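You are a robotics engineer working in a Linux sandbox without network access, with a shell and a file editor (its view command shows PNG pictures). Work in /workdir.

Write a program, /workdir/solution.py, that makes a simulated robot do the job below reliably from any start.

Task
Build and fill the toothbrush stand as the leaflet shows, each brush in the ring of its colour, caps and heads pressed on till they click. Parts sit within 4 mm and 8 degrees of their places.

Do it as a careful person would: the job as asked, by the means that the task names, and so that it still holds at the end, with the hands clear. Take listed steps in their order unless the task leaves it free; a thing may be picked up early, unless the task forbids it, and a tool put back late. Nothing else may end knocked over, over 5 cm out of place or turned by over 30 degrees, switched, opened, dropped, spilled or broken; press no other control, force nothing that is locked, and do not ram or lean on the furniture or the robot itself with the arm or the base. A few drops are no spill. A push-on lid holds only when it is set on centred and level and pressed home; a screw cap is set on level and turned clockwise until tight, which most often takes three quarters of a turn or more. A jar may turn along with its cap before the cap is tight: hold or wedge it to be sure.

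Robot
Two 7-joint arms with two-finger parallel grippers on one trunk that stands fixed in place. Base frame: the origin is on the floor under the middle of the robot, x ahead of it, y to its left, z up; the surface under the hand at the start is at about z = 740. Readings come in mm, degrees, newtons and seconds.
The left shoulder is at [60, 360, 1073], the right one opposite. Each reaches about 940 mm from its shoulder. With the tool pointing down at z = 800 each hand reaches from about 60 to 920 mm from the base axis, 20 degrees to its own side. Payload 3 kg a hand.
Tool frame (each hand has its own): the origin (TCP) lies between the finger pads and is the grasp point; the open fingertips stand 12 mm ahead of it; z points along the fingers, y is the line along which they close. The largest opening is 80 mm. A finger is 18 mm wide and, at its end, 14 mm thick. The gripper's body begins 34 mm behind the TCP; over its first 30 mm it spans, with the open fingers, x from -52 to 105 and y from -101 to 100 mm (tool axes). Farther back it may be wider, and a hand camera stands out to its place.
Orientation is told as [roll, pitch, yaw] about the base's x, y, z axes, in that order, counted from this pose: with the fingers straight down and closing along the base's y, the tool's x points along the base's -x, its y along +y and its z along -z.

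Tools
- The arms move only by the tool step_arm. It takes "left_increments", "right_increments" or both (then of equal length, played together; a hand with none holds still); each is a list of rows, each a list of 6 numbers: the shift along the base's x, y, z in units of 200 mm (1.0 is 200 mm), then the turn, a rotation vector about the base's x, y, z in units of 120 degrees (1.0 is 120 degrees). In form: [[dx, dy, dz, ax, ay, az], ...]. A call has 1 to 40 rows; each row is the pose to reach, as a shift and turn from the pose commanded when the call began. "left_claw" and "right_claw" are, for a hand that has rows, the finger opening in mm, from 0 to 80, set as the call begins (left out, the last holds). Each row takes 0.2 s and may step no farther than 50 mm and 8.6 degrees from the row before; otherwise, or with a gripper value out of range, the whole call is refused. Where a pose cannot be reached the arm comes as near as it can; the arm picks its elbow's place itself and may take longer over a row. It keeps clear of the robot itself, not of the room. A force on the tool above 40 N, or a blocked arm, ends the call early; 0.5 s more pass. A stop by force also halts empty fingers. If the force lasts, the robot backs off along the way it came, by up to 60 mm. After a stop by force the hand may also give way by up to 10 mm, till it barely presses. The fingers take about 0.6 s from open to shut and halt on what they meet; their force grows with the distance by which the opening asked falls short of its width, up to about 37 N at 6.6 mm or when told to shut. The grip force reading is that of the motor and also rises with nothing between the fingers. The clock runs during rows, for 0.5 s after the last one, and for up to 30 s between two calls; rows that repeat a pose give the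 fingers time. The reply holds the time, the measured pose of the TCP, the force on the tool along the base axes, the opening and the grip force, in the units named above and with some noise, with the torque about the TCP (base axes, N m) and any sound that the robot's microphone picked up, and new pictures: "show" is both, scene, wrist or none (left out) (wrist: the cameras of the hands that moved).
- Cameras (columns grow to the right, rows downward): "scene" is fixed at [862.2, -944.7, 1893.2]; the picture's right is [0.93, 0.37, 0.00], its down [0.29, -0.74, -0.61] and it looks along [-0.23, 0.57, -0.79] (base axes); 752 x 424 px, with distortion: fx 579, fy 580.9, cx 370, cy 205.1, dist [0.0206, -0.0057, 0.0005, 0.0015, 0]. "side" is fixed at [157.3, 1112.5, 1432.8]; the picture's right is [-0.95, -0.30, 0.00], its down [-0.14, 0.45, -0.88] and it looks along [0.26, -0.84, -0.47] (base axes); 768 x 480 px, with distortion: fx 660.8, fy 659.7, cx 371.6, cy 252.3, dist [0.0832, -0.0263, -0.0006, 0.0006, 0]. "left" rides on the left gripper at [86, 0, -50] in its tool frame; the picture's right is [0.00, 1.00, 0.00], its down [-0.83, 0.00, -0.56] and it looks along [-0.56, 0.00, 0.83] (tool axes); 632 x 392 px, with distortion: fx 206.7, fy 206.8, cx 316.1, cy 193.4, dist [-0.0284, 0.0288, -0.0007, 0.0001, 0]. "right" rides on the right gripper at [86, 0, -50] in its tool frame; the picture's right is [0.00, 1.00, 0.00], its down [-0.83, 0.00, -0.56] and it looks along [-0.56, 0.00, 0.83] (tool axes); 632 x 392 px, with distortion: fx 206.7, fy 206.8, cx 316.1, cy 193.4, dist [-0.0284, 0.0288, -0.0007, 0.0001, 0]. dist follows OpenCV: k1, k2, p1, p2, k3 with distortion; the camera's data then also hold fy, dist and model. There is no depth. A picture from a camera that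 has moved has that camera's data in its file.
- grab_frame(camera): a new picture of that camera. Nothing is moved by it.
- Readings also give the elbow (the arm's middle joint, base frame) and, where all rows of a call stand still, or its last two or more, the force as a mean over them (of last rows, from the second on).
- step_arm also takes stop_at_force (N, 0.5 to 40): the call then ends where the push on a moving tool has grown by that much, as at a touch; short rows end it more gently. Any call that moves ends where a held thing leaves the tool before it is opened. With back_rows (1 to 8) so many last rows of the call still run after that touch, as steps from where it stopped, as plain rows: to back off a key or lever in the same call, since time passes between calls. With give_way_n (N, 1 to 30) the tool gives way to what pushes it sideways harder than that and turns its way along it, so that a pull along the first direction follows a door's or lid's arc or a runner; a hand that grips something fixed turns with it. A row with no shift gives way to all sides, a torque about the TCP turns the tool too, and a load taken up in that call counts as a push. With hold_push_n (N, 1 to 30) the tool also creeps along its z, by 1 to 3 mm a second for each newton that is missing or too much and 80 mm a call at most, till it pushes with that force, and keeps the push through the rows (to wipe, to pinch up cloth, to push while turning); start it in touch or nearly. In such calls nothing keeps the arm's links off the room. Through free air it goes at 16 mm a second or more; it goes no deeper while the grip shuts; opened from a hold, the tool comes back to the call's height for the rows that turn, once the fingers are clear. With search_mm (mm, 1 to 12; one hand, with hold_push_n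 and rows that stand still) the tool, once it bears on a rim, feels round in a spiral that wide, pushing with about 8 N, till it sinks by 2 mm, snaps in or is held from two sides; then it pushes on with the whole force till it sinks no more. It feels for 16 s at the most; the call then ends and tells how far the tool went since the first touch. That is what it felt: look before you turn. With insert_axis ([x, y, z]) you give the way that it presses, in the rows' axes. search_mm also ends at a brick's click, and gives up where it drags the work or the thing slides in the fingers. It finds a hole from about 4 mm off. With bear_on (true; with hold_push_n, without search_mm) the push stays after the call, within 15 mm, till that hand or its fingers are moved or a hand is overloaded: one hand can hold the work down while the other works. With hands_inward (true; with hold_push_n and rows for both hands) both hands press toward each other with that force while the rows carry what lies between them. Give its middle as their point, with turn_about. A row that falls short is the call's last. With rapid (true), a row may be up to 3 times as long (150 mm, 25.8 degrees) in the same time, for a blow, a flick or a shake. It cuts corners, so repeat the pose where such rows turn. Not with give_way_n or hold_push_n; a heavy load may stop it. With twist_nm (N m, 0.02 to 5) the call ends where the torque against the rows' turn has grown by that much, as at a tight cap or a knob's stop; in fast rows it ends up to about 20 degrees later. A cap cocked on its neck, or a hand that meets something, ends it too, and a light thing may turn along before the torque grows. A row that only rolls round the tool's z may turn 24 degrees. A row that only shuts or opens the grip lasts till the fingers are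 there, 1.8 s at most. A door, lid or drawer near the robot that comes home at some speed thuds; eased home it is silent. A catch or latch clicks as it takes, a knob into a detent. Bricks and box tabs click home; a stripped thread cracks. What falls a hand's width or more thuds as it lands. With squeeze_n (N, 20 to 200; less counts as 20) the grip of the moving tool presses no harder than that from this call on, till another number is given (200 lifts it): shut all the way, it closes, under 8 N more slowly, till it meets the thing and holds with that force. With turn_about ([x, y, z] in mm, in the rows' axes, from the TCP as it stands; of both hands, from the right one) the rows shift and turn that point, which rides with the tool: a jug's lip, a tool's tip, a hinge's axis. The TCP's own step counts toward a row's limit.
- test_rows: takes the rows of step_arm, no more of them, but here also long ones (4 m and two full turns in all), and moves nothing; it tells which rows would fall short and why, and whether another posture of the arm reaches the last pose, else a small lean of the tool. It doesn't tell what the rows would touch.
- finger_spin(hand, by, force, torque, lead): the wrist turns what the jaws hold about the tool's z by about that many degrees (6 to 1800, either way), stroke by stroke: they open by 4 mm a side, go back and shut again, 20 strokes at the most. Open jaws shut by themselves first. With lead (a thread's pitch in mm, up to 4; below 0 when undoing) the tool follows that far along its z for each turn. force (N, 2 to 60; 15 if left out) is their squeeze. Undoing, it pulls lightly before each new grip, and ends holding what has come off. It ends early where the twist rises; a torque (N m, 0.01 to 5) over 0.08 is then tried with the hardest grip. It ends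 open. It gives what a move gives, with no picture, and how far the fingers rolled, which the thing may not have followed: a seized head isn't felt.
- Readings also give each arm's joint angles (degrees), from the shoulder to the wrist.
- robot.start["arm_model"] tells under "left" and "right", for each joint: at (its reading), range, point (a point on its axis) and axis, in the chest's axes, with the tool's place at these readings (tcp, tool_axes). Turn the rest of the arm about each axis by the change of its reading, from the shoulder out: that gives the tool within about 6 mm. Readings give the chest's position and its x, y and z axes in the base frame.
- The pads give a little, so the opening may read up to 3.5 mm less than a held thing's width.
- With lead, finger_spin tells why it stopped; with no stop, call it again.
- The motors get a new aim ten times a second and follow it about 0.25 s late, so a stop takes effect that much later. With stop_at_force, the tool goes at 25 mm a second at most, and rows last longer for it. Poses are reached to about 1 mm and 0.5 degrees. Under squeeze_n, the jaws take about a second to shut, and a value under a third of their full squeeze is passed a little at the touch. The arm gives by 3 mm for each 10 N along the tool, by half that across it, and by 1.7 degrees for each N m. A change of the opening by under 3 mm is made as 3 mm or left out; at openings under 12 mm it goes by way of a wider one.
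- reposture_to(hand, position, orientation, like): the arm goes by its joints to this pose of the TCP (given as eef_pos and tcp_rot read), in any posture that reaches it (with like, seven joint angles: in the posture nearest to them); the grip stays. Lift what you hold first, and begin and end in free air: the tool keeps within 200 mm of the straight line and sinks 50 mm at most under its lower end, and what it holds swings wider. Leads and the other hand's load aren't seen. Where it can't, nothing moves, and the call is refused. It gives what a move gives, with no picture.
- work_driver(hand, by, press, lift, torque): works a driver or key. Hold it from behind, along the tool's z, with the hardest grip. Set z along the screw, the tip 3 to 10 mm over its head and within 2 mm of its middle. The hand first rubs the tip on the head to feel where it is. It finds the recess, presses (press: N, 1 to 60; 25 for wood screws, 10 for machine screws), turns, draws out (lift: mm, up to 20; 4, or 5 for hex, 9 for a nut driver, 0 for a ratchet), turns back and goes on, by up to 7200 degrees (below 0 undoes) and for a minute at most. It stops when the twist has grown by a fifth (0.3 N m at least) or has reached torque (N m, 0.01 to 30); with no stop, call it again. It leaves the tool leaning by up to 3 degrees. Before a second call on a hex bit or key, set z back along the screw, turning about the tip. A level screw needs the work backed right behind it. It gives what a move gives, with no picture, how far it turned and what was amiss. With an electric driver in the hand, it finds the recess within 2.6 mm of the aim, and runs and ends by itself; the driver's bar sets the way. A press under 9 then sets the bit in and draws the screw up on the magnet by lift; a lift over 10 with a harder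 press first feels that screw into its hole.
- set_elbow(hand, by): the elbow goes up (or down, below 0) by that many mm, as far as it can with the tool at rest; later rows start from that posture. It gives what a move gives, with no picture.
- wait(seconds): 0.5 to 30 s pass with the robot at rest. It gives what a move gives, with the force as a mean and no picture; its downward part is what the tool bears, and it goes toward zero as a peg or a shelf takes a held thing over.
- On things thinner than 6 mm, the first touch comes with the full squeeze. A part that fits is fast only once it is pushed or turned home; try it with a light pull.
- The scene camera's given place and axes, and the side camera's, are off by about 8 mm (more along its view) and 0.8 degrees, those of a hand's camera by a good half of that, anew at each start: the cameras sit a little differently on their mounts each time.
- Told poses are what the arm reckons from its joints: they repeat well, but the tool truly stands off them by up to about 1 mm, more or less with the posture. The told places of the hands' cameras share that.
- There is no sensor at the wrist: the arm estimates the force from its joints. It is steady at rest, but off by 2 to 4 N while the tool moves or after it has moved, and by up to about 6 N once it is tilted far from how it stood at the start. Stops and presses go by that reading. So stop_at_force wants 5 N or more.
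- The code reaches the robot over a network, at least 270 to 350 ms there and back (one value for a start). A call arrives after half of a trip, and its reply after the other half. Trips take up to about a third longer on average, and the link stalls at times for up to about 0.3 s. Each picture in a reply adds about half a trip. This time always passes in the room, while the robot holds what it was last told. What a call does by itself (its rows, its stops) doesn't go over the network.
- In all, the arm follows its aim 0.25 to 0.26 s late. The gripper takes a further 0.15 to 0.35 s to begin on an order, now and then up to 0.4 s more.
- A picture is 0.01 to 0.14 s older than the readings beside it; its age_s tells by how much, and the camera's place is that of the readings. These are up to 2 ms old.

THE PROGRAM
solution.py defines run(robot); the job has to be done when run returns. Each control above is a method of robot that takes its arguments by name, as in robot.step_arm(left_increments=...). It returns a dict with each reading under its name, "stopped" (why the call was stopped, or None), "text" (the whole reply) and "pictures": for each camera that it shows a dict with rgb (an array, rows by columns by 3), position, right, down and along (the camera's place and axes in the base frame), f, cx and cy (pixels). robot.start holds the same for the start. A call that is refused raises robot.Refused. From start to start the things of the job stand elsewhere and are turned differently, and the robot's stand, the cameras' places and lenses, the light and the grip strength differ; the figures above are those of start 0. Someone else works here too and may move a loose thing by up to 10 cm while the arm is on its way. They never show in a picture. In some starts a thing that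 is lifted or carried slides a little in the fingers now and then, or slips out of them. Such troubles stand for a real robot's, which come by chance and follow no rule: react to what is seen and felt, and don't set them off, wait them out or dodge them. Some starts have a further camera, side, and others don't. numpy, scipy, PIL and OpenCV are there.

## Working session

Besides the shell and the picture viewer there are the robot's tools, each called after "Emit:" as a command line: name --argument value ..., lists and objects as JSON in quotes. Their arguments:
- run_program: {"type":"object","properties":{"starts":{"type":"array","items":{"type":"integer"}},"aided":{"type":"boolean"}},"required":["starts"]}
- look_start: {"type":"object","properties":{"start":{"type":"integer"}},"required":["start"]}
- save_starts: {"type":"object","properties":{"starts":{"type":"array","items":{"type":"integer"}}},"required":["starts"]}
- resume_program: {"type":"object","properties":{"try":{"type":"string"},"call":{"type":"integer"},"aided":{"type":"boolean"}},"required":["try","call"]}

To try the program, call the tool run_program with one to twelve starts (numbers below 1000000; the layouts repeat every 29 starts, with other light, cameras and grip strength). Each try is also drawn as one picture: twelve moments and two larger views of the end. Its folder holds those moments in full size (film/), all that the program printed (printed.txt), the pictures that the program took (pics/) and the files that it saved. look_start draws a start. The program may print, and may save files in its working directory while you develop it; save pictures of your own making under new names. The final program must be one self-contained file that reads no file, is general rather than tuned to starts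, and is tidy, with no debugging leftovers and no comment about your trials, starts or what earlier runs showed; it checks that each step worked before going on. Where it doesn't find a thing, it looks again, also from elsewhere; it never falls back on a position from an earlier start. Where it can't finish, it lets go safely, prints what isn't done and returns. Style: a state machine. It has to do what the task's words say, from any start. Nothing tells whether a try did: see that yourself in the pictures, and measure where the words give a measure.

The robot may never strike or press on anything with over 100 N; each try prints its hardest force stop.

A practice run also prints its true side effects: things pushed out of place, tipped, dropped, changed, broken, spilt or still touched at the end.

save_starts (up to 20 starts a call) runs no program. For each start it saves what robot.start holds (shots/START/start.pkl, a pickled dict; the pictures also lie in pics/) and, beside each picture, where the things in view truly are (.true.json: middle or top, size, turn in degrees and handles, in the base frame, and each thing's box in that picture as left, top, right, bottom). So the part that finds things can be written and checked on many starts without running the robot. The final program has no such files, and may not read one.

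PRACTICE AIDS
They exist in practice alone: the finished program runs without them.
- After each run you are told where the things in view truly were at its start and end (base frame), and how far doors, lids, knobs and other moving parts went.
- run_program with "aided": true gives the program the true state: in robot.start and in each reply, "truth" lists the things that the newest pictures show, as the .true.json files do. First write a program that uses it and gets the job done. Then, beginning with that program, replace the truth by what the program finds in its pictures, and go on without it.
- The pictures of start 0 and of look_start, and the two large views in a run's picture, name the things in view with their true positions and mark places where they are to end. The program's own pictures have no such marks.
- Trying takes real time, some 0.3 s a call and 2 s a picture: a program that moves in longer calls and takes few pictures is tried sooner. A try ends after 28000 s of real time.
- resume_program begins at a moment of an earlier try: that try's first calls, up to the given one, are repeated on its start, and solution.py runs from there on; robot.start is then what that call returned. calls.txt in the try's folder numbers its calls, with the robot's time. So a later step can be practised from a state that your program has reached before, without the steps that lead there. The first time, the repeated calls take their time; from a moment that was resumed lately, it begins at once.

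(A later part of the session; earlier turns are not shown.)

```bash
cd /workdir/w; cat p/30_search.py p/40_arm.py
```

```text
def template(thing):
    """Groups of points on a thing and round it, each with its paint, from the thing's place in plan."""
    if thing.kind == 'leaflet':
        sheet = Pose((0, 0, TABLE), thing.solids[0].pose.R)
        return [(PAINT['white'], sheet.apply(grid(spaced(-205, 205, 20), [0], [7]))),
                (PAINT['table'], grid(spaced(-205, 205, 20), [-8], [TABLE]))] \
            + [(PAINT['white'], sheet.apply(grid([side * 202], [0], [7, 15, 30, 60]))) for side in (-1, 1)] \
            + [(PAINT['table'], grid([side * 220, side * 226], [0, 4], [TABLE])) for side in (-1, 1)]
    spread = thing.radius + 14
    plan = grid(*[np.linspace(-spread, spread, 91)] * 2, [0])
    found = []
    for way in ((0, 0, 1), (0.6, 0, 1), (-0.6, 0, 1), (0, 0.6, 1), (0, -0.6, 1)):
        eye = thing.centre + 3000 * np.array(way)
        rays = unit(thing.centre + plan - eye)
        depth, paint, _, owner = cast([thing], eye, rays)
        keep = owner == 0
        if not found:
            gap = cv2.distanceTransform((~keep).reshape(91, 91).astype(np.uint8), cv2.DIST_L2, 3).ravel()
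            keep = keep | ((gap * spread / 45 > 5) & (gap * spread / 45 < 14))
        found.append(np.c_[eye + rays * depth[:, None] - thing.pose.p * (1, 1, 0), paint][keep])
    found = np.vstack(found)
    found = found[np.random.default_rng(0).permutation(len(found))]
    groups = [(paint, found[found[:, 3] == paint, :3]) for paint in range(len(PAINTS)) if paint not in VAGUE]
    return [(paint, points[:40]) for paint, points in groups if len(points) > 12]


class Plan:
    """The views' paints laid out on level planes over a part of the table, less the known things."""

    def __init__(self, views, low, high, step, border=0.0, known=()):
        self.views, self.step, self.border = views, step, int(border / step) + 2
        self.weights = [view.usable * (1 - view.explained(list(known))) for view in views]
        self.low = np.array(low, float)
        self.shape = (np.subtract(high, low) / step).astype(int) + 1
        self.layers = {}

    def layer(self, z, paint):
        if (z, paint) not in self.layers:
            corner = np.r_[self.low - self.border * self.step, z]
            size = tuple(self.shape[::-1] + 2 * self.border)
            total = np.full((*size[::-1], 2), (0.1, 0.4), np.float32)
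            for view, weight in zip(self.views, self.weights):
                local = view.camera.R.T @ np.c_[(0, self.step, 0), (self.step, 0, 0), corner - view.eye]
                mapping = np.vstack([view.focal[:, None] * local[:2] + view.centre[:, None] * local[2], local[2]])
                if z < view.eye[2] - 30:
                    total += cv2.warpPerspective(np.dstack([view.paints[paint] * weight, weight]), mapping, size,
                                                 flags=cv2.INTER_LINEAR | cv2.WARP_INVERSE_MAP)
            self.layers[z, paint] = total[..., 0] / total[..., 1]
        return self.layers[z, paint]

    def scores(self, groups, yaw):
        """For each cell, how well the template fits there when turned by yaw."""
        product = np.ones(self.shape, np.float32)
        for paint, points in groups:
            total = np.zeros(self.shape, np.float32)
            cells = np.round((points @ turn('z', yaw).T)[:, :2] / self.step).astype(int) + self.border
            for (i, j), z in zip(cells, np.round(points[:, 2] / 5) * 5):
                total += self.layer(z, paint)[i:i + self.shape[0], j:j + self.shape[1]]
            product *= total / len(points)
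        return product ** (1 / len(groups))


def table_extent(views):
    """The near right and the far left corner of the table."""
    plan = Plan(views, (100, -900), (1300, 900), 5.0)
    top = cv2.morphologyEx((plan.layer(TABLE, PAINT['table']) > 0.5).astype(np.uint8), cv2.MORPH_OPEN, np.ones((9, 9)))
    cells = np.argwhere(top) - plan.border
    return plan.low + cells.min(0) * plan.step, plan.low + cells.max(0) * plan.step


def candidates(views, thing, known, low, high, step, yaws, count):
    """The likeliest poses in a part of the table, for a thing at its present height and lean."""
    groups = template(thing)
    plan = Plan(views, low, high, step, max(length(points[:, :2]).max() for _, points in groups), known)
    best, best_yaw = np.zeros(plan.shape, np.float32), np.zeros(plan.shape)
    for yaw in yaws:
        score = plan.scores(groups, yaw)
        best_yaw[score > best] = yaw
        best = np.maximum(best, score)
    size = 2 * int(10 / step) + 1
    cells = np.argwhere(best >= cv2.dilate(best, np.ones((size, size), np.uint8)))
    cells = cells[np.argsort(-best[tuple(cells.T)])[:count]]
    return [Pose((*(plan.low + cell * step), thing.pose.p[2]), turn('z', best_yaw[tuple(cell)]) @ thing.pose.R)
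            for cell in cells]


def coverage(views, thing, scene):
    """The share of a thing's visible surface that shows the right paint, for its worst main paint."""
    paints, values = [], []
    for view in views:
        things = [thing] + [other for other in scene + view.load if other is not thing]
        ball = grid(*[np.linspace(-1, 1, 41)] * 2) * thing.radius
        points = thing.centre + ball @ view.camera.R[:, :2].T
        points = points[view.shows(points)]
        if len(points):
            _, paint, _, owner = cast(things, view.eye, unit(points - view.eye))
            column, row = np.round(view.project(points[owner == 0])).astype(int).T
            paints.append(paint[owner == 0])
            values.append(view.paints[paints[-1], row, column] > 0.25)
    paints, values = np.concatenate(paints + [[]]), np.concatenate(values + [[]])
    main = [paint for paint in np.unique(paints) if (paints == paint).mean() > 0.15 and paint not in VAGUE]
    return min([values[paints == paint].mean() for paint in main], default=0.0)


def belief(views, thing, scene):
    """From 0 to 1, how well the views bear out that the thing is where its pose says."""
    return quality(views, thing, scene)[0] * min(1.0, coverage(views, thing, scene) / 0.7)


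def search(views, thing, scene, low, high, step=4.0, yaws=None, count=6, freedom=STANDING):
    """Looks for a thing between the corners low and high. Gives the best belief and its pose."""
    start, results = thing.pose, [(0.0, thing.pose)]
    others = [other for other in scene if other is not thing]
    if yaws is None:
        is_round = all(solid.is_round for solid in thing.solids) and (start.lean < 20 or start.lean > 160)
        yaws = [0] if is_round else spaced(0, 360, min(12.0, np.degrees(7 / thing.radius)))
    for pose in candidates(views, thing, others, low, high, step, yaws, count):
        thing.pose = pose
        if all(other.distance(thing.centre[None])[0] > 2 for other in others):
            adjust(views, {thing: freedom}, others, (7, 4, 3, 2))
            results.append((belief(views, thing, others), thing.pose))
    thing.pose = start
    return max(results, key=lambda result: result[0])


def as_one(group):
    """One rigid thing made of things that stand together, in the frame of the first."""
    anchor = group[0].pose.inverse()
    return Thing(group[0].kind, group[0].pose,
                 solids=[solid.moved(anchor * member.pose) for member in group for solid in member.solids])


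def search_group(views, group, scene, low, high):
    """Looks for things that stand together. Gives the belief and the first one's pose."""
    whole = as_one(group)
    whole.pose = Pose(whole.pose.p)
    yaws = spaced(-135, -45, 1.2) if whole.kind == 'leaflet' else None
    return search(views, whole, [thing for thing in scene if thing not in group], low, high, yaws=yaws)


def expected_groups():
    """The things of the job, in the groups in which they are laid out."""
    def at(kind, x=0, y=0, z=0, colour='white'):
        return Thing(kind, upright(x, y, TABLE + z), colour)

    places = (-75, -25, 25, 75)
    groups = [[at('base')], [at('rest'), at('shelf', z=17)], [at('holder'), at('board', -30, 0, 5), at('board', 30, 0, 5)],
              [at('leaflet')], [at('rack')] + [at(kind, x, y, 6, 'unknown') for kind, y in (('handle', 20), ('head', -29))
                                               for x in places]]
    groups += [[at(kind)] for kind in ('cup', 'cup', 'dispenser', 'timer', 'cap', 'cap')]
    for group in groups:
        for thing in group:
            thing.group = group
    return groups


def assign_colours(views, things, scene):
    """Gives four handles, or four heads, the four colours in the way that the views show best."""
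    votes = np.zeros((len(things), len(COLOURS)))
    for view, (index, thing) in itertools.product(views, enumerate(things)):
        band = next(solid for solid in thing.solids if solid.paint == PAINT[thing.colour])
        points = thing.pose.apply(grid([-4, 0, 4], [-4, 0, 4], np.linspace(band.z0, band.z1, 9)))
        points = points[view.shows(points)]
        if len(points):
            _, paint, _, owner = cast(scene, view.eye, unit(points - view.eye))
            pixels = view.project(points[(owner == scene.index(thing)) & (paint == band.paint)])
            column, row = np.round(pixels).astype(int).T
            votes[index] += [view.paints[PAINT[colour], row, column].sum() for colour in COLOURS]
    shares = votes / (votes.sum(1, keepdims=True) + 1)
    order = max(itertools.permutations(range(len(COLOURS))), key=lambda o: shares[np.arange(len(o)), o].sum())
    for thing, index in zip(things, order):
        thing.colour, thing.solids = COLOURS[index], model(thing.kind, COLOURS[index])


# --------------------------------------------------------------------------------- arms

FINGERS_DOWN = np.diag([-1.0, 1.0, -1.0])
FINGER_TIP, FINGER_HALF_WIDTH = 12.4, 9.0
CAMERA_PLACE, CAMERA_WAY = np.array([86.0, 0.0, -50.0]), np.array([-0.56, 0.0, 0.83])
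WRIST_BACK, WRIST_OFFSET, WRIST_REACH = 207.0, 88.0, 719.0


class Slipped(Exception):
    """The held part has left the fingers."""


class Blocked(Exception):
    """The arm did not get where it was sent."""


def stance(yaw, tilt=0.0, skew=0.0):
    """The tool's axes: heading yaw, tilted about its closing line (camera up) and skewed across it."""
    return turn('z', yaw) @ turn('y', tilt) @ turn('x', skew) @ FINGERS_DOWN


def heading(tool):
    return np.degrees(np.arctan2(-tool.R[0, 1], tool.R[1, 1]))


@functools.cache
def hand_body():
    return Thing('hand', Pose(), solids=[
        box(-50, -34, 23, 101, 'grey'), box(-100, -50, 31, 101, 'grey'), box(-82, -46, 11, 16, 'dark', -41),
        box(-12, 12, 12, 12, 'dark', 97, z=-67, R=turn('y', -34)), box(-30, 30, 6, 6, 'dark', 58, z=-84, R=turn('y', 67)),
        box(-113, -100, 45, 45, 'grey'), rod(-310, -113, 90, 90, 'grey')])


@functools.cache
def hand_fingers(opening):
    half = opening / 2
    return Thing('fingers', Pose(), solids=[solid for side in (-1, 1) for solid in (
        box(-7, FINGER_TIP, FINGER_HALF_WIDTH, 7, 'dark', y=side * (half + 7)),
        box(-10, 10, FINGER_HALF_WIDTH, 3.6, 'grey', y=side * (half + 16.7), z=-14.5, R=turn('x', side * 34)),
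        box(-34, -22, 10, 7.5, 'grey', y=side * (half + 18.7)))])


def hand_gaps(tool, opening, things):
    """How far the hand's body and its fingers stay from the things and the table."""
    gaps = []
    for piece in (hand_body(), hand_fingers(round(opening))):
        piece.pose = tool
        gaps.append(min(piece.clearance(things), piece.points[:, 2].min() - TABLE))
    return gaps


class Arm:
    def __init__(self, robot, name):
        self.robot, self.name, self.side = robot, name, 1 if name == 'left' else -1
        joints = robot.start['arm_model'][name]
        chest = Pose(robot.start['chest position'], np.transpose(robot.start['chest axes']))
        self.shoulder = chest.apply(joints['point'][1])
        self.roll_range = sorted(np.multiply(joints['range'][6], -np.sign(joints['axis'][0][2])))
        self.lens, self.part, self.in_hand, self.held_width = Lens(), None, None, 0.0
        self.read(robot.start)
        self.aim = self.pose

    def read(self, reply):
        angles = reply[f'{self.name}_tcp_rot']
        self.pose = Pose(reply[f'{self.name}_eef_pos'], turn('xyz', angles) @ FINGERS_DOWN)
        self.opening, self.stopped = reply[f'{self.name}_width'], reply.get('stopped')
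        self.joints = reply[f'{self.name}_joint angles']
        if self.part:
            self.part.pose = self.pose * self.in_hand

    def hold(self, part):
        self.part, self.in_hand, self.held_width = part, self.pose.inverse() * part.pose, self.opening

    def roll(self, tool):
        """The last joint's angle at that pose, and the tool's heading counted on from it."""
        out = tool.p - WRIST_BACK * tool.R[:, 2] - self.shoulder
        bearing, middle = np.degrees(np.arctan2(out[1], out[0])), np.mean(self.roll_range)
        roll = wrap(heading(tool) - bearing - middle) + middle
        return roll, bearing + roll

    def strain(self, tool):
        """A cost for how near a pose, and the way up from it, come to the arm's limits."""
        spare = np.inf
        for lift in (0, 120):
            out = tool.p + lift * UP - WRIST_BACK * tool.R[:, 2] - self.shoulder
            along = out @ tool.R[:, 2]
            spare = min(spare, WRIST_REACH - np.hypot(length(out - along * tool.R[:, 2]) - WRIST_OFFSET, along))
        roll = self.roll(tool)[0]
        roll_spare, inner = min(roll - self.roll_range[0], self.roll_range[1] - roll), length(out[:2])
        if spare < 5 or roll_spare < 9 or inner < 215:
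            return np.inf
        return max(0, 45 - spare) / 12 + max(0, 25 - roll_spare) / 10 + max(0, 320 - inner) / 30

    def between(self, start, goal, step, angle):
        """Poses from start to goal, turning the way that the last joint allows."""
        swing = self.roll(goal)[1] - self.roll(start)[1]
        if abs(wrap(swing)) < 8:
            swing = wrap(swing)
        rest = to_vector(turn('z', -swing) @ goal.R @ start.R.T)
        count = max(1, int(np.ceil(max(length(goal.p - start.p) / step, np.hypot(swing, length(rest)) / angle))))
        return [Pose(start.p + share * (goal.p - start.p), turn('z', share * swing) @ from_vector(share * rest) @ start.R)
                for share in np.arange(1, count + 1) / count]

    def through(self, goals, step, angle):
        return [self.between(start, goal, step, angle) for start, goal in zip([self.pose] + goals, goals)]

    def rows(self, poses):
        return [[*map(float, (pose.p - self.pose.p) / 200), *map(float, to_vector(pose.R @ self.pose.R.T) / 120)]
                for pose in poses]

    def can_follow(self, goals):
        """Asks the robot whether the tool can go through these poses in turn."""
        poses = sum(self.through(goals, 400, 60), [])
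        try:
            reply = self.robot.test_rows(**{f'{self.name}_increments': self.rows(poses)})
        except self.robot.Refused:
            return True
        return not any('fall short' in key and value for key, value in reply.items())

    def call(self, poses, look=False, claw=None, **options):
        """One call of step_arm. Gives its reply, with a View under 'view' if asked to look."""
        if claw is not None:
            options[f'{self.name}_claw'] = float(claw)
        reply = dict(self.robot.step_arm(**{f'{self.name}_increments': self.rows(poses)}, **options,
                                         show='wrist' if look else 'none'))
        self.read(reply)
        self.aim = self.pose if self.stopped else poses[-1]
        if self.part and (self.opening < 0.5 * self.held_width or 'left the tool' in (self.stopped or '')):
            self.part = None
            raise Slipped
        if look:
            reply['view'] = View(reply['pictures'][self.name], self.pose, self.opening, self.lens, self.part)
        return reply

    def move(self, *goals, step=None, look=False, claw=None):
        """Goes through free air by way of these poses. Gives a View from the last if asked."""
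        legs = self.through(list(goals), step or (32 if self.part else 46), 7.8)
        poses = [pose for leg in legs for pose in leg + leg[-1:]][:None if look else -1]
        while poses:
            turned = np.cumsum([length(to_vector(b.R @ a.R.T)) for a, b in zip([self.pose] + poses, poses)])
            count = min(40, int((turned < 170).sum()))
            reply = self.call(poses[:count], look and count >= len(poses), claw)
            if self.stopped or length(self.pose.p - self.aim.p) > 12:
                self.aim = self.pose
                raise Blocked
            poses = self.between(self.pose, poses[count], 46, 7.8) + poses[count + 1:] if poses[count:] else []
            claw = None
        return reply.get('view')

    def feel(self, goal, force, step):
        """Goes towards a pose in short steps and stops at a touch. Gives the sounds heard."""
        heard = ''
        while True:
            poses = self.between(self.pose, goal, step, 2.0)
            heard += str(self.call(poses[:40], stop_at_force=force).get('heard') or '')
            if self.stopped or len(poses) <= 40 or length(self.pose.p - self.aim.p) > 4:
                return heard

    def unload(self):
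        """Takes back whatever push is left after a touch."""
        if length(self.aim.p - self.pose.p) > 1.0:
            self.call([self.pose.shifted(self.pose.p - self.aim.p)])
            self.aim = self.pose

    def grip(self, opening, squeeze=200, look=False):
        if opening > self.opening:
            self.part = None
        return self.call([self.pose] * 2, look, opening, squeeze_n=squeeze).get('view')

    def raise_elbow(self):
        """Brings the elbow back up if it has swung out to the side."""
        if abs(self.joints[2]) > 40:
            self.read(self.robot.set_elbow(hand=self.name, by=300))
            self.aim = self.pose

    def look(self):
        return self.call([self.pose], look=True)['view']

    def route(self, goal, things, opening=None):
        """Up, across and down to a pose: as low as keeps the hand and its load clear of the things."""
        others = [thing for thing in things if thing is not self.part]
        opening, best = max(self.opening, opening or 0), (-np.inf, None)
        for pull, height in itertools.product((0, 120), np.arange(min(self.pose.p[2], goal.p[2]), 1130, 20)):
            start, end = (pose.raised(max(0, height - pose.p[2])) for pose in (self.pose, goal))
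            way = [start] + [pose.shifted((-pull, 0, 0)) for pose in (start, end) if pull] + [end]
            least = np.inf
            for tool in (tool for a, b in zip(way, way[1:]) for tool in [a] + self.between(a, b, 25, 12)):
                least = min(least, *hand_gaps(tool, opening, others), self.load_gap(tool, others))
                if least < best[0]:
                    break
            if least > best[0]:
                best = least, way + [goal]
            if least > 20:
                break
        way = [self.pose] + best[1]
        return [b for a, b in zip(way, way[1:]) if b is goal or length(b.p - a.p) + length(to_vector(b.R @ a.R.T)) > 1]

    def load_gap(self, tool, things):
        if not self.part:
            return np.inf
        pose, self.part.pose = self.part.pose, tool * self.in_hand
        gap = min(self.part.clearance(things), self.part.points[:, 2].min() - TABLE)
        self.part.pose = pose
        return gap

    @property
    def home(self):
        return Pose((360, self.side * 680, 1090), stance(self.side * 20))

    def viewpoints(self, point, distance, things):
        """Free poses from which the camera has a point in the middle of its picture, the easiest first."""
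        found = []
        for yaw, tilt in itertools.product(range(-180, 180, 20), (20, 5, -12)):
            axes = stance(yaw, tilt)
            tool = Pose(point - axes @ (CAMERA_PLACE + distance * CAMERA_WAY), axes)
            cost = self.strain(tool) + abs(tilt - 20) / 30
            if cost < 4 and min(hand_gaps(tool, 80, things)) > 20:
                found.append((cost + abs(self.roll(tool)[1] - self.roll(self.pose)[1]) / 300, tool))
        return [tool for _, tool in sorted(found, key=lambda entry: entry[0])]
```

```bash
cd /workdir/w; cat p/50_plan.py p/60_job.py
```

```text
# ----------------------------------------------------------------------------- planning

Handling = collections.namedtuple('Handling', 'tip widths squeeze entry symmetry clicks')
ANY_WAY = range(-180, 180, 15)
# tip: the fingertips' height on the part; widths: the part's width for each heading of the tool
# on it; entry: how far over its seat it first meets its counterpart; symmetry: turns that look alike.
HANDLING = {
    'board': Handling(40, {90: 10, -90: 10, 0: 44, 180: 44}, 200, 10, (0, 180), False),
    'shelf': Handling(0, {0: 44, 180: 44}, 200, 20, (0,), False),
    'cap': Handling(3, dict.fromkeys(ANY_WAY, 20), 200, 10, ANY_WAY, True),
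    'handle': Handling(86, {a: 26 for a in ANY_WAY if 45 <= abs(a) <= 135}, 200, 68, (0,), False),
    'head': Handling(24, {a: 12 for a in ANY_WAY if 45 <= abs(a) <= 135}, 200, 16, (0,), True),
    'timer': Handling(50, dict.fromkeys(ANY_WAY, 24), 200, 10, ANY_WAY, False),
    'dispenser': Handling(76, dict.fromkeys(ANY_WAY, 31), 200, 10, ANY_WAY, False),
    'cup': Handling(50, dict.fromkeys(ANY_WAY, 47), 200, 9, ANY_WAY, False)}
TILTS = (0, -7, 7, -14, 14, -21, 21, -28, 28, 35)


class Transfer:
    """One way to take a part to a seat: the arm, the tool's pose on the part and the part's turn there."""

    def __init__(self, arm, part, grasp, width, spin, cost):
        self.arm, self.part, self.grasp, self.width, self.spin, self.cost = arm, part, grasp, width, spin, cost
        self.opening = width + (12 if part.kind in ('handle', 'shelf') else 20)
        self.spot = None

    def seated(self, seat):
        return seat * Pose(R=turn('z', self.spin))


def grasps(part):
    """The tool's possible poses on a standing part, each with the width there and a cost."""
    handling = HANDLING[part.kind]
    tip = max(handling.tip, TABLE + 2.8 - part.pose.p[2])
    skews = (0, -7, 7, -13, 13) if part.kind == 'shelf' else (0,)
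    for (yaw, width), tilt, skew in itertools.product(handling.widths.items(), TILTS, skews):
        axes = stance(yaw, tilt, skew)
        height = tip + (FINGER_TIP, FINGER_HALF_WIDTH) @ np.abs(axes[2, [2, 0]])
        cost = abs(tilt) / 7 + max(0, -tilt) / 20 + (12 + abs(skew) / 2 if skew else 0)
        if part.kind == 'board' and width > 10:
            cost += 4
        if part.kind in ('handle', 'head'):
            cost += abs(yaw - 90) / 200 if yaw > 0 else 1.2
        yield Pose((0, 0, height), axes), width, cost


def crowding(tool, opening, things):
    """A cost for how near the hand comes to other things."""
    body, fingers = hand_gaps(tool, opening, things)
    return np.inf if body < 3 or fingers < 1.5 else max(0, 16 - body) / 4 + max(0, 7 - fingers) / 2


def transfers(arms, part, seat, spins, scene, limit=np.inf):
    """The ways to take a part to a seat, the best first."""
    others, queue, known = [thing for thing in scene if thing is not part], [], {}

    def remembered(function, subject, tool, *more):
        key = (subject, *np.round(tool.p), *np.round(tool.R.ravel(), 2) + 0.0)
        if key not in known:
            known[key] = function(tool, *more)
        return known[key]

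    seats = {spin: seat * Pose(R=turn('z', spin)) for spin in spins}
    for arm, (grasp, width, cost) in itertools.product(arms, grasps(part)):
        pick = part.pose * grasp
        cost += arm.strain(pick) + max(0, -arm.side * pick.p[1]) / 300
        for spin in spins if cost < limit else ():
            place = seats[spin] * grasp
            strain, swing = remembered(lambda tool: (arm.strain(tool), arm.roll(tool)[1]), arm, place)
            total = cost + strain + abs(swing - remembered(arm.roll, arm.name, pick)[1]) / 400 + abs(swing) / 900
            if total < limit:
                queue.append((total, len(queue), False, Transfer(arm, part, grasp, width, spin, total)))
    heapq.heapify(queue)
    while queue:
        _, number, checked, way = heapq.heappop(queue)
        if checked:
            yield way
            continue
        for tool in (part.pose * way.grasp, seats[way.spin] * way.grasp):
            if way.cost < limit:
                way.cost += remembered(crowding, way.opening, tool, way.opening, others)
        if way.cost < limit:
            heapq.heappush(queue, (way.cost, number, True, way))


def free_spots(part, arms, scene, table, near):
    """Upright poses of a part on bare table with room round them, those in easy reach first."""
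    others = [thing for thing in scene if thing is not part]
    low, high = table
    places = grid(np.arange(low[0] + 60, high[0] - 250, 30), np.arange(low[1] + 150, high[1] - 150, 30), [TABLE])
    column = np.min([thing.distance(places + UP * height) for thing in others for height in (5, 50)], 0)
    far = np.max([length((places - arm.shoulder)[:, :2]) for arm in arms], 0)
    close = np.min([length((places - arm.shoulder)[:, :2]) for arm in arms], 0)
    cost = np.maximum(0, 120 - column) / 15 + np.maximum(0, far - 680) / 25 + np.maximum(0, 380 - close) / 25 \
        + length((places - near)[:, :2]) / 250
    chosen = []
    for index in np.argsort(cost):
        if column[index] > 50 and all(length(places[index] - other) > 70 for other in chosen):
            chosen.append(places[index])
    return chosen[:10]


def stopovers(arms, part, seat, scene, table):
    """Ways to stand a part on the table so that it can be taken on to its seat from there."""
    start, found = part.pose, []
    turns = range(-180, 180, 30) if len(HANDLING[part.kind].symmetry) < 3 else (0,)
    for place in free_spots(part, arms, scene, table, start.p):
        for yaw in turns:
            spot = part.pose = upright(*place, yaw)
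            fits = part.clearance(scene) > 20 and (part.points[:, :2] > table[0] + 15).all()
            onward = fits and next(transfers(arms, part, seat, HANDLING[part.kind].symmetry, scene, 30), None)
            part.pose = start
            first = onward and next(transfers(arms, part, spot, ANY_WAY if len(turns) == 1 else (0,), scene, 30), None)
            if first:
                first.spot, first.cost = spot, first.cost + onward.cost + STOPOVER_COST
                found.append(first)
        if len(found) >= min(6, 2 * len(turns)):
            break
    return sorted(found, key=lambda way: way.cost)


STOPOVER_COST = 6


# ---------------------------------------------------------------------------------- job

Step = collections.namedtuple('Step', 'kind colour place')
# The leaflet's steps in their order, each with the place of the part's foot on the base.
STEPS = ([Step('board', 'white', (x, 40, 8)) for x in (-122, 122)] + [Step('shelf', 'white', (0, 40, 66))]
         + [Step('cap', 'white', (x, 40, 76)) for x in (-122, 122)]
         + [Step(kind, colour, (x, 40, z)) for kind, z in (('handle', 8), ('head', 120)) for colour, x in RINGS.items()]
         + [Step('timer', 'white', (28, -36, 8)), Step('dispenser', 'white', (-28, -36, 8))]
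         + [Step('cup', 'white', (x, -36, 18)) for x in (-96, 96)])
RESTS_ON = {'shelf': 'board', 'cap': 'board', 'handle': 'shelf', 'head': 'handle'}
# Rounds of places to look over the table from: x, y, heading and tilt for the left hand.
OUTLOOKS = (((470, 480, 0, 20), (560, 340, 60, 15), (620, 330, 0, 5), (560, 220, -70, 15), (400, 130, 0, 20)),
            ((420, 560, -40, 15), (660, 480, -30, 0), (640, 100, 20, 0), (380, 60, 50, 20)))
OUTLOOK_HEIGHT = 1090
SURE = 0.45
CLOSE_UP = (3, 3, 0.7, 0.05, 0.05, 0.3)
MOST_TRIES = 7


class GiveUp(Exception):
    """The present step cannot be done."""


class Job:
    """The state machine: each state is a method that gives the next state."""

    def __init__(self, robot):
        self.robot = robot
        self.arms = [Arm(robot, name) for name in ('left', 'right')]
        self.unseen = expected_groups()
        self.base = self.unseen[0][0]
        self.scene, self.walls, self.table = [], [], None
        self.todo, self.placed = list(STEPS), {}
        self.views, self.rounds, self.tries, self.inspections = [], 0, 0, 0
        self.arm, self.step, self.way, self.part, self.sought = self.arms[0], None, None, None, None
        self.failed_ways, self.misses, self.heard = [], 0, ''

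    def run(self):
        state = self.survey
        while state:
            try:
                state = state()
            except Slipped:
                state = self.slipped
            except (Blocked, self.robot.Refused):
                state = self.back_off
            except GiveUp:
                state = self.skip

    # ------------------------------------------------------------------ helpers

    @property
    def obstacles(self):
        return self.scene + self.walls

    @property
    def handling(self):
        return HANDLING[self.part.kind]

    def count_try(self):
        self.tries += 1
        if self.tries > MOST_TRIES:
            raise GiveUp

    def go(self, goal, look=False, claw=None):
        return self.arm.move(*self.arm.route(goal, self.obstacles, claw), look=look, claw=claw)

    def use(self, arm):
        if arm is not self.arm:
            self.go(self.arm.home)
            self.arm = arm

    def look_round(self, point, distance, count):
        """Views of a point from headings well apart."""
        views = []
        for _ in range(count):
            tools = [tool for tool in self.arm.viewpoints(point, distance, self.obstacles)
                     if all(abs(wrap(heading(tool) - heading(view.tool))) > 55 for view in views)]
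            for tool in tools[:4]:
                if self.arm.can_follow(self.arm.route(tool, self.obstacles, 80)):
                    views.append(self.go(tool, look=True, claw=80))
                    break
        return views

    def calibrate(self, groups):
        wholes = [as_one(group) for group in groups]
        adjust(self.views, dict.fromkeys(wholes, STANDING), wholes, (7, 5, 4, 3, 2, 1.5), calibrate=True)
        for group, whole in zip(groups, wholes):
            group[0].carry_to(whole.pose)

    def track(self, views, thing, freedom=CLOSE_UP):
        """Refits a thing that should be near its known pose, and tells whether it is."""
        start = thing.pose
        adjust(views, {thing: freedom}, self.scene)
        share, count = quality(views, thing, self.scene)
        found = share > 0.4 or count < 12
        if not found:
            thing.pose = start
        return found

    def guides(self):
        """The placed parts that the present part goes on to."""
        kind, _, (x, _, _) = self.step
        return [part for step, part in self.placed.items() if step.kind == RESTS_ON.get(kind)
                and ('shelf' in (kind, step.kind) or step.place[0] == x)]

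    def seat(self):
        """The pose in which the present step's part is to end."""
        seat, guides = self.base.pose * Pose(self.step.place), self.guides()
        if not guides:
            return seat
        if self.step.kind == 'handle':
            points = guides[0].pose.apply([(self.step.place[0], 0, 10)])
        else:
            points = np.array([guide.pose.apply((0, 0, guide.solids[-1 if guide.kind == 'board' else -2].z1))
                               for guide in guides])
        yaw = seat.yaw
        if len(points) == 2:
            yaw += wrap(np.degrees(np.arctan2(*(points[1] - points[0])[1::-1])) - yaw, 180)
        rise = np.mean([guide.pose.p[2] - guide.height for guide in guides])
        return upright(*points.mean(0)[:2], TABLE + self.step.place[2] + rise, yaw)

    def target(self):
        return self.way.seated(self.way.spot or self.seat())

    @property
    def entry(self):
        return 0 if self.way.spot else self.handling.entry

    def tool_for(self, height):
        """The tool's pose that has the held part at this height over its target."""
        return self.target().raised(height) * self.arm.in_hand.inverse()

    def height(self):
        return self.part.pose.p[2] - self.target().p[2]

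    def headroom(self, tool):
        """How far the tool has to rise for the fingers to be over the part."""
        return self.part.points[:, 2].max() - tool.p[2] + FINGER_TIP + 2

    # ------------------------------------------------------------------- states

    def survey(self):
        """Looks over the whole table with both hands."""
        for arm in self.arms:
            arm.move(arm.pose.raised(max(0, OUTLOOK_HEIGHT - arm.pose.p[2])), claw=80)
        self.arms[1].move(self.arms[1].home)
        for arm in self.arms:
            for x, y, yaw, tilt in OUTLOOKS[self.rounds % len(OUTLOOKS)]:
                tool = Pose((x, arm.side * y, OUTLOOK_HEIGHT), stance(arm.side * yaw, tilt))
                self.views.append(arm.move(tool, look=True))
            arm.move(arm.home)
        self.rounds += 1
        return self.identify

    def identify(self):
        """Finds the things in the survey's views: first large ones, which calibrate the cameras."""
        low, high = self.table = table_extent(self.views)
        self.walls = [Thing('wall', upright(high[0] + 60, 0, TABLE), solids=[box(0, 700, 50, 900, 'grey')])]
        if self.base not in self.scene:
            for group in self.unseen[:3]:
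                group[0].carry_to(search_group(self.views, group, self.scene, low + 20, high - 20)[1])
            self.calibrate(self.unseen[:3])
        for group in list(self.unseen):
            share, pose = search_group(self.views, group, self.scene, low + 20, high - 20)
            if share > SURE:
                group[0].carry_to(pose)
                self.unseen.remove(group)
                self.scene += group
                for kind in ('handle', 'head') if group[0].kind == 'rack' else ():
                    assign_colours(self.views, [thing for thing in group if thing.kind == kind], self.scene)
        if self.unseen and self.rounds < len(OUTLOOKS):
            return self.survey
        return self.refine if self.base in self.scene else self.finish

    def refine(self):
        """Calibrates both cameras on near views of the base."""
        for arm in self.arms[::-1]:
            self.use(arm)
            self.views += self.look_round(self.base.pose.p, 230, 4)
        self.calibrate([thing.group for thing in self.scene if thing is thing.group[0] and thing.kind != 'leaflet'])
        return self.next_step

    def next_step(self):
        if not self.todo:
            return self.inspect
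        self.step, self.tries, self.failed_ways = self.todo.pop(0), 0, []
        return self.plan

    def plan(self):
        """Picks the part, the arm and the grip for the present step."""
        self.count_try()
        self.arm.raise_elbow()
        for thing in self.base.group:
            thing.level()
        parts = [thing for thing in self.scene if (thing.kind, thing.colour) == self.step[:2]
                 and thing not in self.placed.values()]
        seat, spins = self.seat(), HANDLING[self.step.kind].symmetry
        direct = heapq.merge(*(transfers(self.arms, part, seat, spins, self.obstacles, 40) for part in parts),
                             key=lambda way: way.cost)
        ways = list(itertools.islice(direct, 20))
        if not ways or ways[0].cost > 10:
            ways += [way for part in parts for way in stopovers(self.arms, part, seat, self.obstacles, self.table)]
        for way in sorted(ways, key=lambda way: way.cost):
            pick, place = way.part.pose * way.grasp, way.seated(way.spot or seat) * way.grasp
            if any(arm is way.arm and abs(wrap(yaw - heading(pick))) < 20 for arm, yaw in self.failed_ways):
                continue
            self.use(way.arm)
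            over = [tool.raised(max(pick.p[2], place.p[2]) + 100 - tool.p[2]) for tool in (pick, place)]
            if self.arm.can_follow(self.arm.route(over[0], self.obstacles) + [pick] + over + [place]):
                self.way, self.part = way, way.part
                return self.approach
        raise GiveUp

    def approach(self):
        """Comes down over the part, measuring it on the way."""
        part, self.views = self.part, []
        for gap in (60, 10):
            tool = part.pose * self.way.grasp
            goal = tool.raised(self.headroom(tool) + gap)
            self.views.append(self.arm.move(goal, look=True) if self.views else self.go(goal, True, self.way.opening))
            if not self.track(self.views[-1:], part):
                self.sought = part
                return self.find
        adjust(self.views, {part: CLOSE_UP}, self.scene, (2, 1.5))
        return self.grasp

    def grasp(self):
        """Lowers the fingers round the part, shuts them and measures how it sits between them."""
        arm, part, over = self.arm, self.part, self.arm.pose
        tool = part.pose * self.way.grasp
        arm.move(Pose((*tool.p[:2], over.p[2] - 6), tool.R))
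        arm.feel(tool, 10, 3.5)
        if not arm.stopped:
            self.views.append(arm.look())
            if self.track(self.views[-1:], part):
                adjust(self.views, {part: CLOSE_UP}, self.scene, (2, 1.5))
                view = arm.grip(0, self.handling.squeeze, look=True)
                if abs(arm.opening - self.way.width) < 4:
                    adjust([view], {part: (0.1, 2, 0.03, 0.3, 0.05, 1)}, self.scene, frame=arm.pose)
                    self.scene.remove(part)
                    part.join([])
                    arm.hold(part)
                    self.misses, self.heard = 0, ''
                    return self.carry
                arm.grip(self.way.opening)
        arm.move(over.raised(40))
        self.sought = part
        return self.find

    def carry(self):
        self.views = [self.go(self.tool_for(self.entry + 40), look=True)]
        return self.align

    def measure(self):
        """Refits the held part in the last view, and what it goes on to in all."""
        view = self.views[-1]
        load = view.load[0]
        before = view.project(load.points)
        adjust([view], {load: (0.05, 0.05, 5, 0.05, 8, 0.05)}, self.scene, (8, 5, 3, 2, 1.5), frame=view.tool)
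        if np.percentile(length(view.project(load.points) - before), 80) > 3:
            self.arm.in_hand = view.tool.inverse() * load.pose
            self.part.pose = self.arm.pose * self.arm.in_hand
        if self.way.spot:
            return
        for anchor in (thing for thing in self.base.group if thing.kind in ('base', 'shelf')):
            start = anchor.pose
            if quality(self.views, anchor, self.scene)[1] > 80 and self.track(self.views, anchor):
                pose, anchor.pose = anchor.pose, start
                for thing in self.base.group:
                    if thing is anchor or thing.height > anchor.height:
                        thing.pose = pose * start.inverse() * thing.pose
        for guide in self.guides():
            if guide.kind != 'shelf' and quality(self.views, guide, self.scene)[1] > 20:
                self.track(self.views, guide, (0.5, 0.5, 0.2, 0.3, 0.3, 0.3))

    def align(self):
        """Brings the part right over its counterpart."""
        self.measure()
        self.views.append(self.arm.move(self.tool_for(self.entry + 7), look=True))
        self.measure()
        return self.insert

    def insert(self):
        """Brings the part to rest just over the way in, as often as it takes to be exact."""
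        arm, goal, error = self.arm, self.tool_for(self.entry + 2), np.zeros(3)
        for allowed in (0.35, 0.4, 0.45, 0.55, 0.7):
            aim = goal.shifted(error / 2)
            arm.call([aim.shifted((2.5, 2.5, 5))] + [aim.raised(height) for height in (4, 3, 2, 1, 0)])
            error = (self.part.pose.p - self.target().p) * (1, 1, 0)
            if length(error) < allowed:
                break
        return self.lower

    def lower(self):
        """Lowers the part till it bears on something."""
        self.heard += self.arm.feel(self.arm.pose.raised(-self.height() - 7), 8, 1.2 if self.entry < 30 else 2.0)
        if self.handling.clicks and not self.way.spot and self.height() < self.entry - 2.5:
            return self.press
        return self.release if self.height() < 2.5 else self.missed

    def missed(self):
        """The part stands on a rim: by turns it feels for the way in and is measured anew."""
        arm, height = self.arm, self.height()
        self.misses += 1
        if self.misses > 5:
            raise GiveUp
        if self.misses % 2:
            reply = arm.call([arm.pose] * 3, hold_push_n=10, search_mm=3, insert_axis=[0, 0, -1])
            self.heard += str(reply.get('heard') or '')
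            if self.height() < height - 1.8:
                return self.lower
        self.views = [arm.move(arm.pose.raised(self.entry + 35 - self.height()), look=True)]
        return self.align

    def press(self):
        """Presses a cap or a head on till it clicks."""
        for force in (26, 33):
            if 'snap' not in self.heard:
                self.heard += self.arm.feel(self.arm.pose.raised(-self.height() - 14), force, 1.0)
        return self.release if 'snap' in self.heard or self.height() < 0.5 else self.missed

    def release(self):
        arm, part = self.arm, self.part
        arm.unload()
        target = self.target()
        arm.grip(self.way.opening)
        part.pose, part.height = target, TABLE + (0 if self.way.spot else self.step.place[2])
        self.scene.append(part)
        return self.verify

    def verify(self):
        """Draws the hand off the part and checks where the part has stayed."""
        arm, part, target = self.arm, self.part, self.part.pose
        over = arm.pose.raised(self.headroom(arm.pose))
        self.views = [arm.move(over.raised(gap), look=True, step=15) for gap in (8, 50)]
        self.sought = part
        if not self.track(self.views, part, (3, 3, 3, 2, 2, 2)):
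            return self.find
        if self.way.spot:
            part.level()
            return self.plan
        error = target.inverse() * part.pose
        if length(error.p) > 3.2 or length(to_vector(error.R)) > 7:
            return self.plan
        part.join(self.base.group)
        self.placed[self.step] = part
        return self.next_step

    def find(self):
        """Looks for a part that is not where it was thought to be."""
        part = self.sought
        self.count_try()
        self.views = self.look_round(part.pose.p * (1, 1, 0) + TABLE * UP, 300, 3)
        group = part.group
        if len(group) == 1:
            part.height = TABLE
            part.level()
        middle = group[0].pose.p[:2]
        low, high = np.maximum(middle - 150, self.table[0]), np.minimum(middle + 150, self.table[1])
        share, pose = search_group(self.views, group, self.scene, low, high)
        if share < SURE:
            self.scene.remove(part)
            raise GiveUp
        group[0].carry_to(pose)
        return self.plan

    def slipped(self):
        """The part has fallen out of the fingers."""
        self.arm.move(self.arm.pose.raised(40), claw=80)
        self.scene.append(self.part)
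        self.sought = self.part
        return self.find

    def back_off(self):
        """The arm was held up: it rises and tries again."""
        arm = self.arm
        try:
            arm.move(arm.pose.raised(40))
        except (Blocked, self.robot.Refused):
            pass
        if self.step is None:
            return self.finish
        self.count_try()
        if arm.part:
            return self.carry
        self.failed_ways.append((arm, heading(arm.pose)))
        return self.plan

    def skip(self):
        """Gives up the present step, and with it those that need it."""
        return self.finish

    def inspect(self):
        return self.finish

    def finish(self):
        """Takes both hands away and tells what is not done."""
        try:
            self.go(self.arm.home)
        except (Blocked, self.robot.Refused):
            print('A hand could not be taken back to its place.')
        for step in STEPS:
            if step not in self.placed:
                print(f'Not done: the {step.colour} {step.kind} at x = {step.place[0]:.0f} on the base.')


def run(robot):
    Job(robot).run()
```

```bash
cd /workdir/w; cat tail.py build.py dev.py ed.py s2.py; ls; ls ..; ls ../tries 2>/dev/null | tail -30
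```

```text
# ======================= development wrapper
import pickle as _pk, time as _tm, traceback as _tb
np.set_printoptions(suppress=True, linewidth=200, precision=1)
_LOG = []; _G = dict(n=0, t=0, job=None, truth=[], views=[])
def _log(*a):
    with open('log.txt', 'a') as f: print(*a, file=f)
def _ps(P): return f'{P.p} y{P.yaw:.1f} l{P.lean:.1f}'
def _snap(j):
    return [(t.kind, t.colour, t.pose.p.copy(), t.pose.R.copy()) for t in j.scene]
_call = Arm.call
def _c(self, poses, look=False, claw=None, **o):
    goal = poses[-1]
    try: r = _call(self, poses, look, claw, **o)
    except Slipped:
        _log('   SLIPPED', self.pose.p, self.opening, self.stopped); raise
    _log(f"   #{_G['n']} t{r['t']:.0f} {self.name[0]} n{len(poses)} {self.pose.p} h{heading(self.pose):.0f}/{180-self.pose.lean:.0f} e{self.pose.p-goal.p} {length(to_vector(self.pose.R@goal.R.T)):.1f} F{r[self.name+'_wrist_force']} w{self.opening} q3:{self.joints[2]:.0f}",
         o or '', r.get('heard') or '', (self.stopped or '')[15:(260 if 'search_mm' in o else 75)], 'LOOK' if look else '')
    if look:
        v = r['view']; v.n = _G['n']; v.rec = dict(n=_G['n'], hand=self.name, pic={k: x for k, x in r['pictures'][self.name].items() if k != 'rgb'}, p=self.pose.p, R=self.pose.R, w=self.opening, state=_G.get('state'), truth=r.get('truth'),
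            mount=self.lens.mount.copy(), hue=self.lens.hue, scene=_snap(_G['job']), q=r[self.name + '_joint angles'], load=[(t.kind, t.colour, t.pose.p.copy(), t.pose.R.copy()) for t in v.load])
        _G['views'].append(v.rec)
    return r
Arm.call = _c
_cf = Arm.can_follow
def _cf2(self, goals):
    r = _cf(self, goals)
    if not r: _log('   cannot follow', self.name, goals[-1].p, round(heading(goals[-1])), _G['last'].get('text', '')[:300].replace('\n', ' | '))
    return r
Arm.can_follow = _cf2
_adjust = adjust
def adjust(views, freedoms, scene, *a, **k):
    old = {t: t.pose for t in freedoms}
    _adjust(views, freedoms, scene, *a, **k)
    if k.get('calibrate'): _log('  calib', [(x.name, np.round(x.lens.mount, 2).tolist()) for x in _G['job'].arms])
    elif not _G.get('quiet'):
        for t in freedoms:
            q = quality(views, t, scene); ax = views[-1].tool.R
            _log(f'  fit {t} v{len(views)} d(tool){np.round((t.pose.p-old[t].p)@ax,2).tolist()} r{to_vector(t.pose.R@old[t].R.T)@ax} -> {_ps(t.pose)} q{q[0]:.2f}/{q[1]} c{coverage(views,t,scene):.2f}')
_search = search
def search(views, thing, *a, **k):
    _G['quiet'] = True; t0 = _tm.process_time()
    try: r = _search(views, thing, *a, **k)
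    finally: _G['quiet'] = False
    _log(f'  search {thing} {r[0]:.2f} {_ps(r[1])} {_tm.process_time()-t0:.1f}s'); return r
_STATES = [n for n, f in vars(Job).items() if callable(f) and n not in ('run', '__init__') and f.__code__.co_firstlineno >= Job.survey.__code__.co_firstlineno and f.__code__.co_argcount == 1 and n not in ('measure',)]
def _wrap(name, f):
    def g(self):
        _G['state'] = name
        extra = ''
        if name == 'approach': w = self.way; extra = f'{w.part} {w.arm.name} cost {w.cost:.1f} spin {w.spin} spot {w.spot and w.spot.p}'
        if name in ('press', 'release', 'missed', 'lower'): extra = f'height {self.height():.1f} err(tool) {(self.part.pose.p-self.target().p)@stance(heading(self.arm.pose))} heard {self.heard}'
        if name == 'insert': extra = f'target {_ps(self.target())}'
        _log(f"== {name} #{_G['n']} {self.step and (self.step.kind, self.step.colour, self.step.place[0])} {extra}")
        if name in ('missed', 'find', 'slipped', 'back_off', 'skip') or (name == 'plan' and self.tries): print(name, f"#{_G['n']}", self.step and self.step.kind, extra[:12], end='; ')
        if name in ('plan', 'find', 'slipped', 'inspect', 'carry'): _save(self, name)
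        return f(self)
    g.__name__ = name
    return g
def _save(j, name):
    import io, os
    class P(_pk.Pickler):
        def persistent_id(s, o):
            if o is j.robot: return 'robot'
            if isinstance(o, View): return 'view'
            if isinstance(o, type) and o.__name__ in globals() and o.__module__ == Job.__module__: return 'class:' + o.__name__
    os.makedirs('states', exist_ok=True)
    with open(f"states/{_G['n']:04d}_{name}.pkl", 'wb') as f: P(f).dump(vars(j))
def _load(path, robot):
    class U(_pk.Unpickler):
        def persistent_load(s, i): return robot if i == 'robot' else None if i == 'view' else globals()[i[6:]]
    return U(open(path, 'rb')).load()
for _n in _STATES: setattr(Job, _n, _wrap(_n, getattr(Job, _n)))
class _Robot:
    def __init__(s, r): s._r = r
    def __getattr__(s, k):
        f = getattr(s._r, k)
        if k in ('start', 'Refused'): return f
        def g(**kw):
            _G['n'] += 1
            try: _G['last'] = r = f(**kw)
            except s._r.Refused as e: _log('   REFUSED', k, e); raise
            return r
        return g
def run(robot):
    t0 = _tm.process_time(); robot = _Robot(robot)
    if RESUME:
        j = Job.__new__(Job); j.__dict__.update(_load(RESUME, robot)); j.views = []
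        _G['n'] = int(RESUME.split('/')[-1][:4]); j.survey = getattr(j, RESUME.split('/')[-1][5:-4])
        for a in j.arms: a.read(robot.start)
    else: j = Job(robot)
    _G['job'] = j
    try: j.run()
    except Exception: _log(_tb.format_exc()); print(_tb.format_exc()[-600:])
    finally:
        _pk.dump(_G['views'], open('views.pkl', 'wb')); print(f"| placed {len(j.placed)} calls {_G['n']} cpu {_tm.process_time()-t0:.0f}")
import glob,sys
s=''.join(open(f).read() for f in sorted(glob.glob('/workdir/w/p/*.py')))
if 'final' not in sys.argv:
    r=[a for a in sys.argv[1:] if a.endswith('.pkl')]
    s+=open('/workdir/w/tail.py').read()+f'\nRESUME = {r[0] if r else None!r}\n'
    for a in sys.argv[1:]:
        if a.endswith('.py'): s+=open(a).read()
compile(s,'solution.py','exec'); open('/workdir/solution.py','w').write(s); print(len(s.splitlines()),'lines')
import glob, pickle, sys, time
for _f in sorted(glob.glob('/workdir/w/p/*.py')): exec(compile(open(_f).read(),_f,'exec'))
np.set_printoptions(suppress=True,linewidth=200,precision=2)
def rpy(r): return Rotation.from_euler('xyz',r,degrees=True).as_matrix()@np.diag([-1.,1,-1])
def lenses(M=None):
    L={h:Lens() for h in('left','right')}
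    for h in M or (): L[h].mount=M[h].copy()
    return L
def mkview(d,mounts): return View(d['pic'],Pose(d['pos'],rpy(d['rot'])),d.get('w',80),mounts[d['hand']])
KN={'bamboo base':'base','brush shelf':'shelf','pin cap':'cap','rinsing cup':'cup','sand timer':'timer','side board':'board','toothpaste dispenser':'dispenser'}
def from_truth(T,fixtures=True):
    S=[]
    for t in T:
        n=t['name']; col='white'
        if n in KN: k=KN[n]
        else: col,_,k=n.split()
        S.append(Thing(k,upright(t['centre'][0],t['centre'][1],t['foot_top_z'][0],t['yaw']),col))
    if fixtures:
        B=[t for t in S if t.kind=='board']
        if len(B)==2: S.append(Thing('holder',upright(*(B[0].pose.p+B[1].pose.p)[:2]/2,740,B[0].pose.yaw)))
        for t in [t for t in S if t.kind=='shelf']: S.append(Thing('rest',upright(*t.pose.p[:2],740,t.pose.yaw)))
        H={t.colour:t for t in S if t.kind=='handle'}
        if len(H)==4:
            d=H['blue'].pose.p-H['green'].pose.p; yaw=np.degrees(np.arctan2(d[1],d[0])); c=np.mean([t.pose.p for t in H.values()],0)
            P=upright(c[0],c[1],740,yaw)*Pose((0,-20,0)); S=[t for t in S if t.kind!='head']; S.append(Thing('rack',P))
            for x,col in zip((-75,-25,25,75),('blue','pink','orange','green')): S.append(Thing('head',P*Pose((x,-29,6)),col))
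    return S
def overlay(view,things,scene,f=3,crop=None,gain=1.25):
    im=np.clip(view.image*gain*(0.6+0.4*view.usable[...,None]),0,255).astype(np.uint8)
    im=cv2.resize(im,None,fx=f,fy=f,interpolation=cv2.INTER_CUBIC)
    for t in things:
        e=Edges(view,t,scene)
        if not len(e.points): continue
        for u,ok in zip(e.placed()[1],e.matched()):
            c=tuple(int(v) for v in np.round((u+.5)*f-.5)); cv2.circle(im,c,1,(0,255,0) if ok else (255,0,0),-1)
    if crop is not None: im=im[max(0,int(crop[1]*f)):int(crop[3]*f),max(0,int(crop[0]*f)):int(crop[2]*f)]
    return im
def save(n,rgb): cv2.imwrite(n,rgb[:,:,::-1])
def tile(ims,cols):
    h=max(i.shape[0] for i in ims); w=max(i.shape[1] for i in ims)
    ims=[np.pad(i,((0,h-i.shape[0]),(0,w-i.shape[1]),(0,0))) for i in ims]
    while len(ims)%cols: ims.append(ims[0]*0)
    return np.vstack([np.hstack(ims[i:i+cols]) for i in range(0,len(ims),cols)])
def run_data(s):
    D=pickle.load(open(f'/workdir/runs/008_start{s}/D.pkl','rb')); T={}
    for d in D:
        if d['tag']=='survey':
            for t in d['truth']: T[(t['name'],tuple(t['centre']))]=t
    return D,list(T.values())
def things_of(rows):
    return [Thing(k,Pose(p,R),c) for k,c,p,R in rows]
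def load_run(name):
    import os
    d=glob.glob(f'/workdir/runs/{name}*')[0]; R=pickle.load(open(d+'/views.pkl','rb')); out={}
    F=sorted((f for f in glob.glob(d+'/pics/*.png') if '/000_' not in f),key=lambda f:int(os.path.basename(f).split('_')[0]))
    import json
    J=[json.load(open(f[:-4]+'.json')) for f in F]; i=0
    for r in R:
        for k in range(i,len(F)):
            if np.abs(np.array(J[k]['position'])-np.array(r['pic']['position'])).max()<0.06: i=k+1; r['file']=F[k]; out[r['n']]=r; break
    return out
def rview(r,lens=None):
    if lens is None: lens=Lens(); lens.mount=r['mount'].copy(); lens.hue=r['hue']
    f=r['file']
    pic=dict(r['pic'],rgb=cv2.imread(f)[:,:,::-1].copy()); L=things_of(r['load'])
    return View(pic,Pose(r['p'],r['R']),r['w'],lens,L[0] if L else None)
def zoom(view,things,scene,at,half=(70,50),f=4):
    u=view.project(np.asarray(at,float)); u=np.clip(u,half,view.size-np.array(half))
    return overlay(view,things,scene,f,(u[0]-half[0],u[1]-half[1],u[0]+half[0],u[1]+half[1]))
def sub(f,a,b):
    f='/workdir/w/p/'+f; s=open(f).read(); assert s.count(a)==1,(f,s.count(a),a); open(f,'w').write(s.replace(a,b))
def method(f,name,text):
    import re
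    f='/workdir/w/p/'+f; s=open(f).read()
    m=re.search(r'^( *)def '+name+r'\(.*?(?=^\1(?:def |@|class |# ---)|^(?:def |class |@|# ---|[A-Z_]+ ?[=,])|\Z)',s,re.S|re.M); assert m,name
    old=m.group(0); tail=old[len(old.rstrip('\n')):]
    open(f,'w').write(s[:m.start()]+text.strip('\n')+tail+s[m.end():])
from dev import *
R=load_run(sys.argv[1]); ims=[]
for a in sys.argv[2:]:
    k,ns=a.split(':')
    for n in map(int,ns.split(',')):
        r=R[n]; v=rview(r); S=things_of(r['scene'])
        t=min([t for t in S+v.load if t.kind==k],key=lambda t:length(t.centre-v.tool.p))
        u=v.project(t.points); c=(u.min(0)+u.max(0))/2; h=max(30,(u.max(0)-u.min(0)).max()/2+8); f=200/h
        M=np.array([[f,0,200-f*c[0]],[0,f,200-f*c[1]]]); im=cv2.warpAffine(np.clip(v.image*1.35,0,255),M,(400,400),flags=cv2.INTER_CUBIC).clip(0,255).astype(np.uint8)
        e=Edges(v,t,S)
        if len(e.points):
          for p,ok in zip(e.placed()[1],e.matched()): cv2.circle(im,tuple(int(x) for x in np.round(M@np.r_[p,1])),1,(0,255,0) if ok else (255,0,0),-1)
        cv2.putText(im,f"{n}",(4,14),0,.5,(255,255,0)); ims.append(im)
save('a.png',tile(ims,4))
a.png
b.png
ba0.py
ba1.py
build.py
c.png
c8.pkl
d.png
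det100.pkl
det101.pkl
det102.pkl
det103.pkl
det104.pkl
det105.pkl
det106.pkl
det107.pkl
det108.pkl
det109.pkl
det110.pkl
det111.pkl
dev.py
ed.py
exp_head.py
fg.py
fg2.py
geo.py
lay.py
m0.png
m100.pkl
m12.png
m18.png
m24.png
m6.png
mk.py
mont.py
o1.txt
o2.txt
ov0.py
p
p2.py
p3.py
p_old1
prof.py
pv.py
s1.py
s2.py
s3.py
s4.py
shapes.pkl
sv.py
t1.py
t10.py
t11.py
t12.py
t2.py
t3.py
t4.py
t5.py
t6.py
t7.py
t8.py
t9.py
tail.py
v1.py
x8.pkl
x_servo.py
x_shape.py
pics
runs
shots
solution.py
start0
w
```

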